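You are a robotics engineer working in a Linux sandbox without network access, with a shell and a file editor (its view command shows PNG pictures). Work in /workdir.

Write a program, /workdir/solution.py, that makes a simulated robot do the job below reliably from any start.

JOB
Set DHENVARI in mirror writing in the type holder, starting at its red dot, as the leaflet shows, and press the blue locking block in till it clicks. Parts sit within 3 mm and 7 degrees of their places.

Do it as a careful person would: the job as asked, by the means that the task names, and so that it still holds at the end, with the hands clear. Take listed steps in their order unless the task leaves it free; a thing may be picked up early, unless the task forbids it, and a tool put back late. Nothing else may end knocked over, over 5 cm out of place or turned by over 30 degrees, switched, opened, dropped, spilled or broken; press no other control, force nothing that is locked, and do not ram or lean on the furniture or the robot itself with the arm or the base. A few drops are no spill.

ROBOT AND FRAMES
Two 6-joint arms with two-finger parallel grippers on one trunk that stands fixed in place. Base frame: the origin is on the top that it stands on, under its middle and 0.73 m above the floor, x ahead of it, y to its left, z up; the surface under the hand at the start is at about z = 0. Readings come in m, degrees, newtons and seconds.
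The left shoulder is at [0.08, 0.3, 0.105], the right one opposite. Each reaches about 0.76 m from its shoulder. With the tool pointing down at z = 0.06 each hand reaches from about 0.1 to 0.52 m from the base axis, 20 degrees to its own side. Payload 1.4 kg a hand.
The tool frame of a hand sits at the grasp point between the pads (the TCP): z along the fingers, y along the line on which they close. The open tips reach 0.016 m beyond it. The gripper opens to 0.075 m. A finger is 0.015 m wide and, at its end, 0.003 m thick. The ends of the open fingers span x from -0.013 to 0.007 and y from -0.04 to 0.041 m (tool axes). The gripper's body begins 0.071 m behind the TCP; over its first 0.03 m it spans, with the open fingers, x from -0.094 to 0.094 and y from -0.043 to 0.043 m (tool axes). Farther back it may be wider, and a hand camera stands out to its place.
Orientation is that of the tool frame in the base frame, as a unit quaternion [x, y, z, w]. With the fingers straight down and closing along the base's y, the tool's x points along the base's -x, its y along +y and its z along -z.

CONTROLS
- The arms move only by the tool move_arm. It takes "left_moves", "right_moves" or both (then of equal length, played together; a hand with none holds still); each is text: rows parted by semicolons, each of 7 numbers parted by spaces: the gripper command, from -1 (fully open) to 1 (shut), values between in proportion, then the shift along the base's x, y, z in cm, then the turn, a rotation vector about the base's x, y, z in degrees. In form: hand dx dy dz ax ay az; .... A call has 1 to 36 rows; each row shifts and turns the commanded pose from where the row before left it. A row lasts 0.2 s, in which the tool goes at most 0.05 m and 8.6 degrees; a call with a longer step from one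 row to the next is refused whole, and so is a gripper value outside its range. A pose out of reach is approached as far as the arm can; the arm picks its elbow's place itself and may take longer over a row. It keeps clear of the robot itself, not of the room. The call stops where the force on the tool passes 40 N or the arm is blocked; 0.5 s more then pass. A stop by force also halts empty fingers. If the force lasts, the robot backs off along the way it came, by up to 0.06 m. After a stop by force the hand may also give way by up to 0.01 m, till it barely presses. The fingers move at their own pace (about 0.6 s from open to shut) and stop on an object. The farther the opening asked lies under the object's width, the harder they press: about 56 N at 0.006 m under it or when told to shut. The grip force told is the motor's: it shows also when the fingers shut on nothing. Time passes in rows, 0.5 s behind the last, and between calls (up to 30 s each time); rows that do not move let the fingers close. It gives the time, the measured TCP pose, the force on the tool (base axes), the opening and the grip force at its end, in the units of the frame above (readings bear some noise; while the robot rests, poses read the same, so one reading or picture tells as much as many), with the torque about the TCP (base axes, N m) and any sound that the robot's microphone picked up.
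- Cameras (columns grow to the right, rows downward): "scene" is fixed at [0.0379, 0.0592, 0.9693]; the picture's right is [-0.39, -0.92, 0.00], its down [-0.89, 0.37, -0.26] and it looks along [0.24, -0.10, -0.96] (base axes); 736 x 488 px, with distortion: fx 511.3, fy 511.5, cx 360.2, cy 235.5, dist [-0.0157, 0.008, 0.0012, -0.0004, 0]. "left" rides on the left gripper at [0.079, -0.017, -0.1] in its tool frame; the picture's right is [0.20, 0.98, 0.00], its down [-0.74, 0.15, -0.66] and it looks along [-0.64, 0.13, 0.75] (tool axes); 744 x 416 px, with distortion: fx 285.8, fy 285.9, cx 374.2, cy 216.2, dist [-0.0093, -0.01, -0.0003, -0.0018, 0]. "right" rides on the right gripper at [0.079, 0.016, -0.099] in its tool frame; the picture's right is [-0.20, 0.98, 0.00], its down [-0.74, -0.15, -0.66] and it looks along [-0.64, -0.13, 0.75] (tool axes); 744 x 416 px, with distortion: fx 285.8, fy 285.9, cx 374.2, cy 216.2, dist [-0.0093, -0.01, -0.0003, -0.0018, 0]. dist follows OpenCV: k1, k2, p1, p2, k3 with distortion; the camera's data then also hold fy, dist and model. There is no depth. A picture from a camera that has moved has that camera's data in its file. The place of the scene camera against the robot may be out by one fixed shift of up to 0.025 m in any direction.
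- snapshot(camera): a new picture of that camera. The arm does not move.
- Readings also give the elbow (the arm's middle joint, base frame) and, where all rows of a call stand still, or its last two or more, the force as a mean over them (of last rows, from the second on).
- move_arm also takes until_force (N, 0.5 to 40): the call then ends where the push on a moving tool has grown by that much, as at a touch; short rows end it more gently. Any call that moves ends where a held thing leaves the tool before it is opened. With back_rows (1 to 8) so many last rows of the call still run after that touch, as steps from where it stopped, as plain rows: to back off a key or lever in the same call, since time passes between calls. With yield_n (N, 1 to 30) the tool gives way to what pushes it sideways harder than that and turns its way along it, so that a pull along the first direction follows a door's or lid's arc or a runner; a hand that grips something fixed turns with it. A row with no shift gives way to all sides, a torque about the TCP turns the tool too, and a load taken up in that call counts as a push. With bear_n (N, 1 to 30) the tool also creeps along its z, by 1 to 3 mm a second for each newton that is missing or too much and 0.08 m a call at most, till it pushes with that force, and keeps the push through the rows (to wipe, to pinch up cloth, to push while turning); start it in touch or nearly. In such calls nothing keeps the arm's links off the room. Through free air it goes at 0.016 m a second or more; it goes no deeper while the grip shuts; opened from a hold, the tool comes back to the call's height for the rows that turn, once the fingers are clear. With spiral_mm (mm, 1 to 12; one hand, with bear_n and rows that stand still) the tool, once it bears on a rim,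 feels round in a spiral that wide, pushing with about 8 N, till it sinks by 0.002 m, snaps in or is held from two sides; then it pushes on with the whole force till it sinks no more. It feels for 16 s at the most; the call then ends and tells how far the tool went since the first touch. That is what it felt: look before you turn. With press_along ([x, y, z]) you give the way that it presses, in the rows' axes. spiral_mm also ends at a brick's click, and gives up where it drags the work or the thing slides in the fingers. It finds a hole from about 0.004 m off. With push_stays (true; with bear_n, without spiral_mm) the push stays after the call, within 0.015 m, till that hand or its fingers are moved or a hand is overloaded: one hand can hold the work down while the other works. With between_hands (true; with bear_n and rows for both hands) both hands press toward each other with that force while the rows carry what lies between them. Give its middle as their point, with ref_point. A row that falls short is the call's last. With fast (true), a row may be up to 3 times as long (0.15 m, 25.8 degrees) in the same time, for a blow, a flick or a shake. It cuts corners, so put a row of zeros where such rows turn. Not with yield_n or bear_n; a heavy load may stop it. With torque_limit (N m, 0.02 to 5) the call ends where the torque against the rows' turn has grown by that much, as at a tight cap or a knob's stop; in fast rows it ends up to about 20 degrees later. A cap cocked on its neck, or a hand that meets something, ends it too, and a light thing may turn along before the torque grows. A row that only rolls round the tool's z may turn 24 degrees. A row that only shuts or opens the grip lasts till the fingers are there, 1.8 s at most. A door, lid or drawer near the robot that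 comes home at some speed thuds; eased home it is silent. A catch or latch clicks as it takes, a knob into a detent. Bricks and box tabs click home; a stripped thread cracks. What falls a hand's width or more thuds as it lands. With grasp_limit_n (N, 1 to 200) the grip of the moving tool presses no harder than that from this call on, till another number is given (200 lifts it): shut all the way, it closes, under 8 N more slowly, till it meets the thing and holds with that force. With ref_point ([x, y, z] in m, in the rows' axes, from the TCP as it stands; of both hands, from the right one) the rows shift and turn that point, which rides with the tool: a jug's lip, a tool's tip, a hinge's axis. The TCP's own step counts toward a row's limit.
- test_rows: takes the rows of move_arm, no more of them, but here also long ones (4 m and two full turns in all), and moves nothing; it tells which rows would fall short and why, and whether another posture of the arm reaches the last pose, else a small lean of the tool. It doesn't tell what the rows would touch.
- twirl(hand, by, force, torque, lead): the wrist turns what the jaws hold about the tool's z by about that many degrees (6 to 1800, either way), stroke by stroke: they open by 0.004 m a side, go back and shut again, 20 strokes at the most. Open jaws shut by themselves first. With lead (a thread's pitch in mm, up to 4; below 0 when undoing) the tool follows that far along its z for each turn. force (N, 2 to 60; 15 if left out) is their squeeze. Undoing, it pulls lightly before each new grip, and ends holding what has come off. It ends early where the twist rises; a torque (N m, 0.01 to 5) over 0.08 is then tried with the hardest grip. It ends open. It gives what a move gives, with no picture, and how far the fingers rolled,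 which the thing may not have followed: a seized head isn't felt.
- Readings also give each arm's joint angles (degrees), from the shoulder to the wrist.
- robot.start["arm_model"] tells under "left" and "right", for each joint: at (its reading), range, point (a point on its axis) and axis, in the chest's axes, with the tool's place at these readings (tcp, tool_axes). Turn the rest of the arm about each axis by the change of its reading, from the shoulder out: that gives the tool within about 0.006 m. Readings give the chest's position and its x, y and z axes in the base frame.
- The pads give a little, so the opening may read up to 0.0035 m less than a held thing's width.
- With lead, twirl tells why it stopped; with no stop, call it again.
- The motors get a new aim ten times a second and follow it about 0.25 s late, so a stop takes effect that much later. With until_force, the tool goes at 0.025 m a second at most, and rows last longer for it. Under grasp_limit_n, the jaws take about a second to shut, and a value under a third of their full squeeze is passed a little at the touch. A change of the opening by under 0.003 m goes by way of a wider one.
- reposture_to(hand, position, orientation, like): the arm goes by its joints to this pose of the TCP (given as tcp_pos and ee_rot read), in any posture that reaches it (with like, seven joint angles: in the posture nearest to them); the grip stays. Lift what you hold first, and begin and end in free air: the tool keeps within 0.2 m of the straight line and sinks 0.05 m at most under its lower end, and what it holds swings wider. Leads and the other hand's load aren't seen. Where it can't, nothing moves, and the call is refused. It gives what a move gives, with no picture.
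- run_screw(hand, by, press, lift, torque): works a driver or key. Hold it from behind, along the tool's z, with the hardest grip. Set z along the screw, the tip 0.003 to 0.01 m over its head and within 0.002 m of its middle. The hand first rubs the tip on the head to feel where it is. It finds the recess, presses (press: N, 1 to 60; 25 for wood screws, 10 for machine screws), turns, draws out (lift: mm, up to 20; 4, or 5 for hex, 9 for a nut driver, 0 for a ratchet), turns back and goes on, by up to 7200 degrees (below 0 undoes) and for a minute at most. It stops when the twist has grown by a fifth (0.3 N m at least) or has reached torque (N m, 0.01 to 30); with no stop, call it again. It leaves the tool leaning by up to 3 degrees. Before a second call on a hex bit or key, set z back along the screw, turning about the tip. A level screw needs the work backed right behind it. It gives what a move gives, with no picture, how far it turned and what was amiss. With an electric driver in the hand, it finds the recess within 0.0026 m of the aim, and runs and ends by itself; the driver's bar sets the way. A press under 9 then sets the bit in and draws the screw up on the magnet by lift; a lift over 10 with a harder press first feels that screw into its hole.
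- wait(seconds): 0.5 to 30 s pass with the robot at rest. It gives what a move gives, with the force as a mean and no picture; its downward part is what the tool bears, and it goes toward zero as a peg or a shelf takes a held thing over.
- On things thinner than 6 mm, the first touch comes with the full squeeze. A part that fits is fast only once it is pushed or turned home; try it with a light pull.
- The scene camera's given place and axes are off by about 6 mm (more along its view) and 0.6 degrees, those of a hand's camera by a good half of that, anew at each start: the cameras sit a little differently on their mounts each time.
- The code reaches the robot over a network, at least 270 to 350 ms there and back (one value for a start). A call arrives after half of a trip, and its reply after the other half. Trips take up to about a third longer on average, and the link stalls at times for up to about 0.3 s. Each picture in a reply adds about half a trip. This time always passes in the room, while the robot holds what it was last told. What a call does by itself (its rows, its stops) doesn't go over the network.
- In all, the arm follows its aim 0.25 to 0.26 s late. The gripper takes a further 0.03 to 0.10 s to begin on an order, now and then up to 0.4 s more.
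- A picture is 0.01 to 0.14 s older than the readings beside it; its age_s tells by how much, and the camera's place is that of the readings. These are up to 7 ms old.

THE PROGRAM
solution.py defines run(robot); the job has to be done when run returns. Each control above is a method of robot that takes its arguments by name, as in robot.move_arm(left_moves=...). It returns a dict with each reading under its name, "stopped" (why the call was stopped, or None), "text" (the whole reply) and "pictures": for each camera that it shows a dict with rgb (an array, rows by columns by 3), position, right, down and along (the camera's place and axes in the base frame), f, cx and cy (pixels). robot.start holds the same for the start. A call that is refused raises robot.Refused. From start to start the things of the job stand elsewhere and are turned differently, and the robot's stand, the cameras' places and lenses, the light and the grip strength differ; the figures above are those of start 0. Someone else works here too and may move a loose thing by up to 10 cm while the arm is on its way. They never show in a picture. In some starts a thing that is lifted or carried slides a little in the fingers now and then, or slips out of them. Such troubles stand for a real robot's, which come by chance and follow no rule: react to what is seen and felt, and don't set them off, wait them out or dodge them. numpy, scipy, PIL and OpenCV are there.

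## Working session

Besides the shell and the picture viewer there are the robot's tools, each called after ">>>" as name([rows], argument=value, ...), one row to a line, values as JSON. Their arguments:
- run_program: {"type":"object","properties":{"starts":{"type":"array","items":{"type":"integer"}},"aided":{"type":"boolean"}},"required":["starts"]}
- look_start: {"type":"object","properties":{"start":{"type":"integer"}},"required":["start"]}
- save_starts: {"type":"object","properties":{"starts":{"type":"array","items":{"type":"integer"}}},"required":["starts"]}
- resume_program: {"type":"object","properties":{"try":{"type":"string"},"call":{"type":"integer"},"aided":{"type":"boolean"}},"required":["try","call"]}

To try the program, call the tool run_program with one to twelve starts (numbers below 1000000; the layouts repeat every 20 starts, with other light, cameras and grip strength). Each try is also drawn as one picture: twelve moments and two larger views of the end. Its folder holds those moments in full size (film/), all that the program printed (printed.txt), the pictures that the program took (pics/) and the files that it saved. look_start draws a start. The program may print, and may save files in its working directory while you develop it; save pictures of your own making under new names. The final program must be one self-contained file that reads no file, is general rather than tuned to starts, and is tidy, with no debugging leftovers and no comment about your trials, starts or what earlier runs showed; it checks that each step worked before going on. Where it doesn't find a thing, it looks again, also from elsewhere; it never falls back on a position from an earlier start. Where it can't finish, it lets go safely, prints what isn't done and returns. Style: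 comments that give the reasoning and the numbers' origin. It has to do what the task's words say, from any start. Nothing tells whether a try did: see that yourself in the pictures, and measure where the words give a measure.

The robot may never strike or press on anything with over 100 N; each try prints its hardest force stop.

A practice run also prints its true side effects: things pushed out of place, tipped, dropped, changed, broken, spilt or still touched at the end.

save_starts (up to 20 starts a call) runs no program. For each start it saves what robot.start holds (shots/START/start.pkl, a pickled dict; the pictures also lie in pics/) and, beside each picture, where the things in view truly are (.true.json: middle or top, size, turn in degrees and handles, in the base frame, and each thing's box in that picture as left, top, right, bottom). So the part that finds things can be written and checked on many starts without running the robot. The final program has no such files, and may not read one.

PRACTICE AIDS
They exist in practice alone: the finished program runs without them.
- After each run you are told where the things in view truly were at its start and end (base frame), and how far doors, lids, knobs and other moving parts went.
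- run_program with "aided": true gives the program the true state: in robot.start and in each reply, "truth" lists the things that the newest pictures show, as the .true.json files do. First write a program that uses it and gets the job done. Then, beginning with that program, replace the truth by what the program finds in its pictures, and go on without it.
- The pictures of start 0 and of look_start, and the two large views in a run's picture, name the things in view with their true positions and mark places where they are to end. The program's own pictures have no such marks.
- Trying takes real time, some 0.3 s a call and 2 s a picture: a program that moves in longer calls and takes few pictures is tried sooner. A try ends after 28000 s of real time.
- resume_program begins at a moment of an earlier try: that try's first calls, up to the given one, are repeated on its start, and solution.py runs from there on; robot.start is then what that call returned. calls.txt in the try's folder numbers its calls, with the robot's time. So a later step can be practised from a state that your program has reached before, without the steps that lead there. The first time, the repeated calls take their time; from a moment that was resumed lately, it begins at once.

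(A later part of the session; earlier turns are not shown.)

```bash
cd /workdir; ls; wc -l src/*.py solution.py; cmp solution.py /tmp/final_a.py && echo same; ls dev | head -80; ls runs | tail -20
```

```text
dev
pics
runs
shots
solution.py
src
start0
v
    46 src/a_head.py
   285 src/b_geom.py
   170 src/c_arm.py
   432 src/d_parts.py
   278 src/e_plan.py
   210 src/f_move.py
   315 src/g_look.py
   338 src/h_job.py
  2018 solution.py
  4092 total
same
all.pkl
an2.py
an4.py
base.py
blk.py
build.py
closeups.py
crop.py
debug.py
e1.py
e2.py
e3.py
e4.py
e5.py
ed.py
ex.py
ex2.py
fing.py
fit1.py
fit2.py
gap.py
geo.py
grab.py
heard.py
inj.py
inject.py
inject2.py
kin0.py
l8a.pkl
l8b.pkl
ld.py
lib.py
lk.py
looks7.pkl
lv.py
mont.py
pc.py
probe1.py
replay.py
seats.py
sets.py
slg.py
src010
t1.py
t10.py
t11.py
t12.py
t13.py
t14.py
t15.py
t16.py
t17.py
t18.py
t2.py
t20.py
t21.py
t22.py
t23.py
t24.py
t25.py
t26.py
t27.py
t3.py
t30.py
t31.py
t32.py
t33.py
t34.py
t35.py
t36.py
t37.py
t38.py
t39.py
t4.py
t40.py
t5.py
t6.py
t7.py
t8.py
t9.py
015_start63
015_start64
015_start65
015_start66
015_start68
015_start70
015_start72
015_start76
015_start77
016_start1002
017_start1060
017_start1061
017_start1064
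017_start1065
017_start1067
017_start1073
017_start1074
017_start1078
018_start1002
019_start1002
```

```bash
cd /workdir; cat src/a_head.py src/b_geom.py src/c_arm.py
```

```text
"""Sets DHENVARI in mirror writing in the type holder and presses the locking block home.

The slot is 1.4 mm wider than a slug, while the arms' readings are off by millimetres and degrees.
So the holder itself is the measuring standard:
1. A hand camera finds the red dot. Pictures of the kit's straight edges calibrate each arm, and
   every later picture is tied to those edges again.
2. Parts are found by colour, and measured by fitting a box and a letter to the picture.
3. Each part is gripped across the line of type, if need be after being stood up or handed on.
   It is slid into the slot at a slant, so that the walls guide the soft arm, and pushed toward
   the dot. The block comes last and is pressed until its catch is heard.
4. Each grip is checked by the jaws' opening and each placing by a picture. After a setback the
   part is sought afresh, so one that was moved or dropped is dealt with like any other.

Lengths are in metres and angles in radians, unless said otherwise.
"""
import contextlib
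import copy
import heapq
import itertools
import re

import cv2
import numpy as np
from scipy.spatial.transform import Rotation

MM = 0.001
DEG = np.pi / 180
UP = np.array([0.0, 0.0, 1.0])
HANDS = ("left", "right")

# ------------------------------------------------------------------------------- the kit
# All planning is done in the kit's frame: origin on the table under the middle of the slot,
# x toward the handle, y away from the red dot. The sizes are measured in pictures of the kit.
HOLDER_TOP = 34 * MM
HOLDER_HALF = (40 * MM, 86.5 * MM)
SLOT_HALF = (10.7 * MM, 64.5 * MM)
SLOT_FLOOR = 24 * MM
TYPE_TOP = SLOT_FLOOR + 24 * MM
HANDLE_X = (40 * MM, 132 * MM)
HANDLE_HALF_Y = 11 * MM
RED_DOT = np.array([0.0, -75.5 * MM, HOLDER_TOP])
BOARD_TOP = 12 * MM
BOARD_X = (-90 * MM, 170 * MM)
BOARD_HALF_Y = 360 * MM
RAIL_X = 162 * MM
RAIL_TOP = 36 * MM


# ------------------------------------------------------------------------------- geometry
def rot(vector):
    return cv2.Rodrigues(np.asarray(vector, float))[0]


def rot_z(angle):
    return rot([0, 0, angle])


def rotvec(matrix):
    return Rotation.from_matrix(matrix).as_rotvec()


def cross_matrix(v):
    return np.array([[0, -v[2], v[1]], [v[2], 0, -v[0]], [-v[1], v[0], 0]])


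def norm(v):
    return np.linalg.norm(v, axis=-1)


def levelling(direction, goal):
    """The least rotation that turns one unit vector into another."""
    axis = np.cross(direction, goal)
    return rot(axis * np.arctan2(norm(axis), np.dot(direction, goal)) / max(norm(axis), 1e-9))


class Pose:
    """A rigid frame: position p and axes R (as columns)."""

    def __init__(self, p=(0, 0, 0), R=None):
        self.p = np.array(p, float)
        self.R = np.eye(3) if R is None else np.array(R, float)

    def __mul__(self, other):
        return Pose(self.p + self.R @ other.p, self.R @ other.R)

    def inverse(self):
        return Pose(-self.R.T @ self.p, self.R.T)

    def apply(self, points):
        return np.asarray(points) @ self.R.T + self.p

    def shifted(self, by):
        return Pose(self.p + by, self.R)

    def moved(self, twist):
        """Shifted by twist[:3] and turned about its own origin by twist[3:] (outer axes)."""
        return Pose(self.p + twist[:3], rot(twist[3:]) @ self.R)

    def minus(self, other):
        """The twist that moves other onto this pose."""
        return np.r_[self.p - other.p, rotvec(self.R @ other.R.T)]


def pointing_down(yaw, tilt=0.0):
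    """Tool axes: fingers down, the camera on the side opposite to yaw, raised by tilt."""
    return rot_z(yaw) @ np.diag([-1.0, 1.0, -1.0]) @ rot([0, tilt, 0])


def corners(size):
    """The eight corners of a box about the origin."""
    return np.array(list(itertools.product((-0.5, 0.5), repeat=3))) * size


def sample(image, pixels):
    """Bilinear values of an image at an array of (column, row) places."""
    flat = pixels.reshape(-1, 2).astype(np.float32)
    count = len(flat)
    grid = np.pad(flat, ((0, -count % 1024), (0, 0))).reshape(-1, 1024, 2)
    values = cv2.remap(image, grid, None, cv2.INTER_LINEAR, borderMode=cv2.BORDER_REPLICATE)
    return values.reshape((-1,) + image.shape[2:])[:count].reshape(pixels.shape[:-1] + image.shape[2:])


# ------------------------------------------------------------------------------- pictures
# Sections through a finger in tool axes: z, x from, x to, thickness (from its outline in the
# hand cameras' pictures). The width of its pad and the body behind follow the data sheet.
FINGER_SECTIONS = np.array([(16, -5, 3, 2), (10, -12.5, 4, 3.5), (0, -13.5, 6, 6), (-30, -40, 7, 16),
                            (-52, -80, 7, 27), (-66, -90, 7, 27)]) * MM
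BODY_BOX = np.array([(-94, 2), (-46, 46), (-101, -68)]) * MM


def gripper_hulls(opening):
    """Corner points (tool axes) of the two fingers and of the body."""
    fingers = [np.array([(x, side * (opening / 2 + y), z) for z, x0, x1, thick in FINGER_SECTIONS
                         for x in (x0, x1) for y in (0, thick)]) for side in (-1, 1)]
    return fingers + [np.array(list(itertools.product(*BODY_BOX)))]


class View:
    """One picture with its lens and the camera's pose (x right, y down, z along the view)."""

    def __init__(self, picture):
        self.rgb = np.asarray(picture["rgb"])
        self.focal = np.array([picture["f"], picture.get("fy", picture["f"])])
        self.middle = np.array([picture["cx"], picture["cy"]])
        self.dist = np.array(picture.get("dist", np.zeros(5)), float)
        axes = np.array([picture["right"], picture["down"], picture["along"]]).T
        self.pose = Pose(picture["position"], Rotation.from_matrix(axes).as_matrix())
        self.free = np.ones(self.rgb.shape[:2], np.float32)   # 0 where the gripper hides the view

    def at(self, pose):
        """The same picture with the camera at another pose."""
        other = copy.copy(self)
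        other.pose = pose
        return other

    def log_colour(self, offset=16):
        """Logarithms make contrasts independent of the light; the offset tames dark grain."""
        return np.log(self.rgb.astype(np.float32) + offset)

    def project(self, points):
        local = (np.asarray(points) - self.pose.p) @ self.pose.R
        depth = np.maximum(local[..., 2], 1e-3)
        x, y = local[..., 0] / depth, local[..., 1] / depth
        r2 = np.minimum(x * x + y * y, 2.6)   # the lens model holds only out to the corners
        k1, k2, p1, p2 = self.dist[:4]
        radial = 1 + k1 * r2 + k2 * r2 * r2
        bent = np.stack([x * radial + 2 * p1 * x * y + p2 * (r2 + 2 * x * x),
                         y * radial + p1 * (r2 + 2 * y * y) + 2 * p2 * x * y], -1)
        return np.clip(bent * self.focal + self.middle, -4000, 4000)

    def rays(self, pixels):
        pixels = np.asarray(pixels, float)
        scaled = ((pixels - self.middle) / self.focal).reshape(-1, 1, 2)
        flat = cv2.undistortPoints(scaled, np.eye(3), self.dist).reshape(pixels.shape)
        return np.concatenate([flat, np.ones(pixels.shape[:-1] + (1,))], -1) @ self.pose.R.T

    def on_plane(self, pixels, height):
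        """Where the pixels' rays meet a level plane (very far off for rays that rise)."""
        rays = self.rays(pixels)
        return self.pose.p + rays * ((height - self.pose.p[2]) / np.minimum(rays[..., 2:], -1e-3))

    def sees(self, points, margin=3):
        """Which points lie that many pixels inside the picture and are not hidden."""
        pixels = self.project(points)
        size = np.array(self.rgb.shape[1::-1])
        inside = ((pixels >= margin) & (pixels <= size - 1 - margin)).all(-1)
        ahead = (np.asarray(points) - self.pose.p) @ self.pose.R[:, 2] > 0.02
        return inside & ahead & (sample(self.free, pixels) > 0.5)

    def hide(self, points, grow=0):
        """Marks the outline of a convex thing as hidden."""
        hull = cv2.convexHull(np.round(self.project(points)).astype(np.int32))
        cv2.fillConvexPoly(self.free, hull, 0)
        if grow:
            cv2.polylines(self.free, [hull], True, 0, 2 * grow)

    def pixel_rates(self, points):
        """How the points' pixels change with a twist of the camera: (points, 2, 6)."""
        step = 1e-4
        here = self.project(points)
        return np.stack([self.at(self.pose.moved(step * unit)).project(points) - here
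                         for unit in np.eye(6)], -1) / step


def find_red_dots(view):
    """Pixels of round, pure red spots (the handle is browner and long)."""
    red, green, blue = np.moveaxis(view.rgb.astype(np.float32), -1, 0)
    mask = (red > 1.35 * green) & (red > 50) & (np.abs(green - blue) < 0.15 * red)
    mask = cv2.morphologyEx(mask.astype(np.uint8), cv2.MORPH_OPEN, np.ones((3, 3)))
    count, labels, stats, centres = cv2.connectedComponentsWithStats(mask)
    dots = []
    for i in range(1, count):
        if 15 < stats[i, cv2.CC_STAT_AREA] < 1500:
            outline = view.on_plane(np.argwhere(labels == i)[:, ::-1], HOLDER_TOP)[:, :2]
            # A disc's radius is twice the spread of its points; the dot's is 5.5 mm.
            radii = 2 * np.sqrt(np.maximum(np.linalg.eigvalsh(np.cov(outline.T)), 0))
            if radii[0] > 3.8 * MM and radii[1] < 7.2 * MM:
                dots.append(centres[i])
    return dots


def kit_edges(camera):
    """The kit's straight edges that a camera at this place can see: (from, to)."""
    hx, hy = HOLDER_HALF
    sx, sy = SLOT_HALF
    edges = []
    for s in (-1, 1):
        edges += [((s * hx, -hy, HOLDER_TOP), (s * hx, hy, HOLDER_TOP)),
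                  ((-hx, s * hy, HOLDER_TOP), (hx, s * hy, HOLDER_TOP)),
                  ((s * sx, -hy, HOLDER_TOP), (s * sx, hy, HOLDER_TOP)),
                  ((-sx, s * sy, HOLDER_TOP), (sx, s * sy, HOLDER_TOP)),
                  ((BOARD_X[0], s * BOARD_HALF_Y, BOARD_TOP), (RAIL_X, s * BOARD_HALF_Y, BOARD_TOP))]
        if s * camera[0] > hx + 0.02:
            edges.append(((s * hx, -hy, BOARD_TOP), (s * hx, hy, BOARD_TOP)))
        if s * camera[1] > hy + 0.02:
            edges.append(((-hx, s * hy, BOARD_TOP), (hx, s * hy, BOARD_TOP)))
    along_y = [(BOARD_X[0], BOARD_TOP), (BOARD_X[1], RAIL_TOP)]
    if camera[0] < RAIL_X - 0.02:
        along_y += [(RAIL_X, BOARD_TOP), (RAIL_X, RAIL_TOP)]
    edges += [((x, -BOARD_HALF_Y, z), (x, BOARD_HALF_Y, z)) for x, z in along_y]
    return np.array(edges)


def edge_pieces(view, edges, length):
    """Cuts edges into visible pieces of about that many pixels: middles, normals, edge numbers."""
    middles, normals, owners = [], [], []
    for number, (start, end) in enumerate(edges):
        points = np.linspace(start, end, 200)
        pixels = view.project(points)
        seen = view.sees(points, 6) & (norm(points - view.pose.p) < 0.45)
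        steps = norm(np.diff(pixels, axis=0)) * (seen[1:] & seen[:-1])
        way = np.cumsum(steps)
        count = int(way[-1] / length)
        for i in np.searchsorted(way, (np.arange(count) + 0.5) * way[-1] / max(count, 1)):
            along = (pixels[i + 1] - pixels[i]) / steps[i]
            middles.append(points[i])
            normals.append((-along[1], along[0]))
            owners.append(number)
    return np.reshape(middles, (-1, 3)), np.reshape(normals, (-1, 2)), np.array(owners, int)


def edge_peaks(view, image, pixels, normals, reach, length=12, keep=5):
    """Offsets along the normals, and strengths (0 to 1), of the best edges near the pixels.

    The blurred square of the gradient peaks on steps and on the middle of thin seams alike."""
    offsets = np.arange(-reach - 3, reach + 3.01, 0.5)
    along = np.linspace(-length / 2, length / 2, 7)[:, None] * normals[:, None, ::-1] * (1, -1)
    across = pixels[:, None] + offsets[:, None] * normals[:, None]
    profile = sample(image, across[:, :, None] + along[:, None]).mean(2)
    energy = (np.gradient(profile, 0.5, axis=1) ** 2).mean(-1).astype(np.float32)
    energy = np.sqrt(cv2.GaussianBlur(energy, (13, 1), 2.2))
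    before, here, after = energy[:, :-2], energy[:, 1:-1], energy[:, 2:]
    size = np.array(view.rgb.shape[1::-1])
    usable = (sample(view.free, across) > 0.5) & ((across > 1) & (across < size - 2)).all(-1)
    peak = (here > before) & (here >= after) & (np.abs(offsets[1:-1]) <= reach) & usable[:, 1:-1]
    # Grain gives gradients near 0.006 a pixel, the faintest true edges about 0.03.
    strength = np.where(peak, here ** 2 / (here ** 2 + 0.025 ** 2), 0)
    place = offsets[1:-1] + 0.25 * (after - before) / np.maximum(2 * here - before - after, 1e-9)
    best = np.argsort(-here * peak, axis=1)[:, :keep]
    return np.take_along_axis(place, best, 1), np.take_along_axis(strength, best, 1)


def match_edges(rates, offsets, strengths, starts, prior_mean, prior_info, widths):
    """Fits several guesses to the edge peaks by soft assignment with a narrowing window.

    Returns the best guess, its score, and each piece's weight and matched offset."""
    x = np.array(starts, float)
    for width in widths:
        miss = offsets - (x @ rates.T)[:, :, None]
        vote = strengths * np.exp(-0.5 * (miss / width) ** 2)
        total = vote.sum(-1)
        weight = total / (total + 0.15) / width ** 2
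        target = (vote * offsets).sum(-1) / (total + 1e-9)
        info = (weight[:, None] * rates.T) @ rates + prior_info
        x = np.linalg.solve(info, ((weight * target) @ rates + prior_info @ prior_mean)[..., None])[..., 0]
    off_prior = x - prior_mean
    scores = vote.max(-1).sum(-1) - 0.5 * ((off_prior @ prior_info) * off_prior).sum(-1)
    best = np.argmax(scores)
    return x[best], scores[best], weight[best] * widths[-1] ** 2, target[best]


def fit_kit(view, covariance):
    """Finds the camera's pose from the kit's edges, given a guess with this covariance.

    Returns the pose, the information matrix of the edges alone, the pose's offset that they
    ask for (as information vector) and the share of the edges that matched; or None."""
    image, guess = view.log_colour(), view.pose
    prior_info = np.linalg.inv(covariance)
    random = np.random.default_rng(0)
    # First a wide search from many guesses, 3.5 standard deviations far; then two narrow ones.
    for stage in range(3):
        points, normals, owners = edge_pieces(view, kit_edges(view.pose.p), 14)
        if len(points) < 12:
            return None
        rates = np.einsum("ni,nij->nj", normals, view.pixel_rates(points))
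        spread = np.sqrt(np.percentile(((rates @ covariance) * rates).sum(1), 80))
        reach = (np.clip(3.5 * spread, 5, 45), 5, 3)[stage]
        offsets, strengths = edge_peaks(view, image, view.project(points), normals, reach,
                                        keep=int(3 + reach / 6))
        starts, widths = np.zeros((1, 6)), [1.2, 1.0, 0.8, 0.8, 0.8]
        if stage == 0:
            starts = random.multivariate_normal(np.zeros(6), covariance, int(np.clip(25 * spread, 20, 400)))
            widths = np.geomspace(np.clip(spread / 2, 1.5, 5), 1.2, 12)
        twist, _, weight, target = match_edges(rates, offsets, strengths, starts,
                                               guess.minus(view.pose), prior_info, widths)
        view = view.at(view.pose.moved(twist))
    # A piece is good to half a pixel. Those of one edge share its errors (bevels, glints), so
    # together they count as four at most.
    shared = weight / (1 + np.bincount(owners, weight)[owners] / 4) / 0.5 ** 2
    info = (shared * rates.T) @ rates
    return view.pose, info, (shared * (target - rates @ twist)) @ rates, weight.mean()


# ------------------------------------------------------------------------------- arm model
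JOINTS = [0, 1, 3, 4, 5, 6]            # the third entry of the robot's lists is no joint
NEARLY_STRAIGHT = 20 * DEG             # the elbow reads 14 degrees when it is straight
LINK_MASSES = np.array([1.2, 1.0, 0.45, 0.4, 0.8])   # kg, rough; only the sag's shape rests on them
# What is not known of an arm, as slices of one vector: its joints' zero points, their sag per N m,
# the place of its foot and of its camera. The sizes add up to the data sheet's 2 to 6 degrees.
OFFSETS, SAG, BASE, MOUNT = slice(0, 6), slice(6, 12), slice(12, 18), slice(18, 24)
ERROR_SIZES = np.r_[np.array([1, 1, 1, 2.5, 1.5, 2.5]) * DEG, np.array([0.01, 0.15, 0.2, 0.8, 0.8, 0.01]) * DEG,
                    np.array([15, 15, 5]) * MM, np.array([0.25, 0.4, 1.5]) * DEG, [3.5 * MM] * 3, [0.35 * DEG] * 3]
# What one picture's camera pose may differ from the calibrated model (play in the gears).
PLAY = np.diag(np.r_[[0.6 * MM] * 3, [0.2 * DEG] * 3] ** 2)


class ArmModel:
    """Kinematics of one arm, both as the motors read it and as calibrated against the kit."""

    def __init__(self, start, hand):
        model = start["arm_model"][hand]
        chest = Pose(start["chest position"], np.array(start["chest axes"]).T)
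        axes = np.array(model["axis"])[JOINTS] @ chest.R.T
        # The arms mirror each other; here every joint counts as the right arm's does.
        signs = np.sign(axes[range(6), [2, 1, 1, 1, 0, 2]]) * (1, 1, 1, 1, -1, -1)
        self.axes = axes * (signs / norm(axes))[:, None]
        self.points = chest.apply(np.array(model["point"])[JOINTS])
        self.rest = np.radians(model["at"])[JOINTS] * signs
        self.range = np.sort(np.radians(model["range"])[JOINTS] * signs[:, None])
        self.tool = chest * Pose(model["tcp"], Rotation.from_matrix(np.array(model["tool_axes"]).T).as_matrix())
        # Where the last two axes meet, in tool axes.
        along = (self.points[4] - self.points[5]) @ self.axes[5]
        self.centre = self.tool.inverse().apply(self.points[5] + along * self.axes[5])
        self.mount = self.tool.inverse() * View(start["pictures"][hand]).pose
        self.base = Pose()                # first guess of the robot's frame in the kit's frame
        self.errors = np.zeros(len(ERROR_SIZES))
        self.covariance = np.diag(ERROR_SIZES ** 2)
        self.sightings = []               # (joint angles, camera pose, information, pull)
        self.mount_sighting = (np.zeros((6, 6)), np.zeros(6))

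    def chain(self, q):
        """The tool's pose, and each joint's axis and point, in the robot's frame."""
        R, p = np.eye(3), np.zeros(3)
        axes, points = np.empty((6, 3)), np.empty((6, 3))
        for j, angle in enumerate(q - self.rest):
            axes[j], points[j] = R @ self.axes[j], R @ self.points[j] + p
            R = R @ rot(self.axes[j] * angle)
            p = points[j] - R @ self.points[j]
        return Pose(p, R) * self.tool, axes, points

    def read_pose(self, q):
        return self.chain(q)[0]

    def flat(self, vector):
        """A vector in the plane of the arm at rest, as a complex number (outward + i up)."""
        return complex(vector[0] * self.axes[1, 1] - vector[1] * self.axes[1, 0], vector[2])

    def solve(self, pose):
        """Joint angles at which the motors read this pose (elbow up; straight if it is too far)."""
        across, (foot, shoulder, elbow, wrist) = self.axes[1], self.points[:4]
        centre = pose.apply(self.centre) - foot
        swing = np.angle(complex(self.flat(centre).real, centre @ across))
        axes = rot_z(-swing) @ pose.R @ self.tool.R.T   # how the hand is turned from its rest
        roll_axis = axes @ self.axes[5]
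        pitch = self.flat(roll_axis) / self.flat(self.axes[5])
        pitch /= abs(pitch)
        reach = (complex(norm(centre[:2]), centre[2]) + pitch * self.flat(wrist - self.tool.apply(self.centre))
                 - self.flat(shoulder - foot))
        upper, fore = self.flat(elbow - shoulder), self.flat(wrist - elbow)
        cosine = (abs(reach) ** 2 + abs(upper) ** 2 - abs(fore) ** 2) / (2 * abs(reach * upper))
        raised = reach * abs(upper / reach) * np.exp(1j * np.arccos(np.clip(cosine, -1, 1)))
        slopes = -np.angle([raised / upper, (reach - raised) / fore, pitch])
        sideways = np.arcsin(self.axes[5] @ across) - np.arcsin(np.clip(roll_axis @ across, -1, 1))
        unrolled = rot(across * slopes[2]) @ rot(self.axes[4] * sideways)
        rolled = unrolled.T @ axes @ self.axes[4]
        roll = np.arctan2(rolled @ cross_matrix(self.axes[5]) @ self.axes[4], rolled @ self.axes[4])
        return self.rest + (swing, slopes[0], slopes[1] - slopes[0], slopes[2] - slopes[1], sideways, roll)

    def margin(self, q):
        """How far the joints are from their stops, the elbow from being straight and the wrist from the trunk."""
        # Swung past a right angle with the elbow folded, the wrist comes up against the trunk.
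        trunk = max(94 * DEG - abs(q[0]), 125 * DEG - q[2])
        # The elbow's last 10 degrees add only 5 mm of reach, so they count as 4.
        stretch = 0.4 * (q[2] - NEARLY_STRAIGHT)
        return min((q - self.range[:, 0]).min(), (self.range[:, 1] - q).min(), stretch, trunk)

    def gravity_torques(self, q):
        """The torque of the arm's own weight about each joint."""
        tool, axes, points = self.chain(q)
        centres = np.vstack([(points[1:5] + points[2:6]) / 2, tool.apply([-0.04, 0, -0.09])])
        beyond = np.triu(np.ones((6, 6)))[:, 1:] * LINK_MASSES
        levers = beyond @ centres - beyond.sum(1)[:, None] * points
        return -9.81 * (levers[:, 1] * axes[:, 0] - levers[:, 0] * axes[:, 1])

    def true_base(self):
        """The robot's frame in the kit's frame; its error turns about the shoulder."""
        return (self.base * Pose(self.points[0])).moved(self.errors[BASE]) * Pose(-self.points[0])

    def true_foot(self):
        return self.true_base().apply(self.points[0])

    def true_mount(self):
        return self.mount.moved(self.errors[MOUNT])

    def bent(self, q):
        """The joints' true angles at these motor angles."""
        return q + self.errors[OFFSETS] + self.errors[SAG] * self.gravity_torques(q)

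    def true_pose(self, q):
        """Where the tool truly is in the kit's frame."""
        return self.true_base() * self.read_pose(self.bent(q))

    def true_solve(self, pose, with_sag=True):
        """Motor angles that truly put the tool at this pose in the kit's frame."""
        bent = self.solve(self.true_base().inverse() * pose)
        q = bent - self.errors[OFFSETS]
        return q + bent - self.bent(q) if with_sag else q

    def camera(self, q):
        """The camera's pose in the kit's frame, and its rates with the arm's errors (6 x 24)."""
        base, torques = self.true_base(), self.gravity_torques(q)
        tool, axes, points = self.chain(q + self.errors[OFFSETS] + self.errors[SAG] * torques)
        tool, axes, points = base * tool, axes @ base.R.T, base.apply(points)
        camera = tool * self.true_mount()
        rates = np.zeros((6, len(self.errors)))
        rates[:, OFFSETS] = np.vstack([np.cross(axes, camera.p - points).T, axes.T])
        rates[:, SAG] = rates[:, OFFSETS] * torques
        rates[:, BASE] = np.eye(6)
        rates[:3, BASE][:, 3:] = -cross_matrix(camera.p - base.apply(self.points[0]))
        rates[:, MOUNT] = np.kron(np.eye(2), tool.R)
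        return camera, rates

    def calibrate(self):
        """Least-squares estimate of the arm's errors from all its sightings of the kit."""
        for _ in range(2):
            info = np.diag(ERROR_SIZES ** -2.0)
            pull = -info @ self.errors
            info[MOUNT, MOUNT] += self.mount_sighting[0]
            pull[MOUNT] += self.mount_sighting[1] - self.mount_sighting[0] @ self.errors[MOUNT]
            for q, seen, seen_info, seen_pull in self.sightings:
                camera, rates = self.camera(q)
                soften = np.linalg.inv(np.eye(6) + seen_info @ PLAY)
                info += rates.T @ soften @ seen_info @ rates
                pull += rates.T @ soften @ (seen_info @ seen.minus(camera) + seen_pull)
            self.covariance = np.linalg.inv(info)
            self.errors = self.errors + self.covariance @ pull

    def sight_fingertips(self, views, opening):
        """Fixes the camera's place on the hand by where the open fingertips show; tells whether they do."""
        # Over several pictures the ground is bright somewhere, while the fingers stay black.
        greys = [view.rgb.mean(-1) for view in views]
        grey = np.percentile([g / np.median(g) for g in greys], 75, axis=0).astype(np.float32)
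        view = views[0].at(self.true_mount())
        tips = np.array([(4 * MM, side * (opening / 2 + 2.1 * MM), 15.3 * MM) for side in (-1, 1)])
        misses = []
        for pixel in view.project(tips):
            window = cv2.resize(cv2.getRectSubPix(grey, (61, 61), tuple(pixel)), None, fx=4, fy=4,
                                interpolation=cv2.INTER_CUBIC)
            dark = window < np.percentile(window, [3, 60]) @ (0.6, 0.4)
            _, labels, stats, _ = cv2.connectedComponentsWithStats(dark.astype(np.uint8))
            finger = np.argwhere(labels == 1 + np.argmax(stats[1:, cv2.CC_STAT_AREA]))
            apex = finger[finger[:, 0] < finger[:, 0].min() + 12].mean(0)[::-1]
            misses += list((apex + 0.5) / 4 - 30.5)
        rates = view.pixel_rates(tips).reshape(4, 6)
        spread = rates @ self.covariance[MOUNT, MOUNT] @ rates.T + np.eye(4)
        if misses @ np.linalg.solve(spread, misses) > 5 ** 2:   # five standard deviations: not the fingers
            return False
        weighted = rates.T / 0.7 ** 2   # a tip is found to 0.7 pixels
        self.mount_sighting = (weighted @ rates, weighted @ (misses + rates @ self.errors[MOUNT]))
        self.calibrate()
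        return True
```

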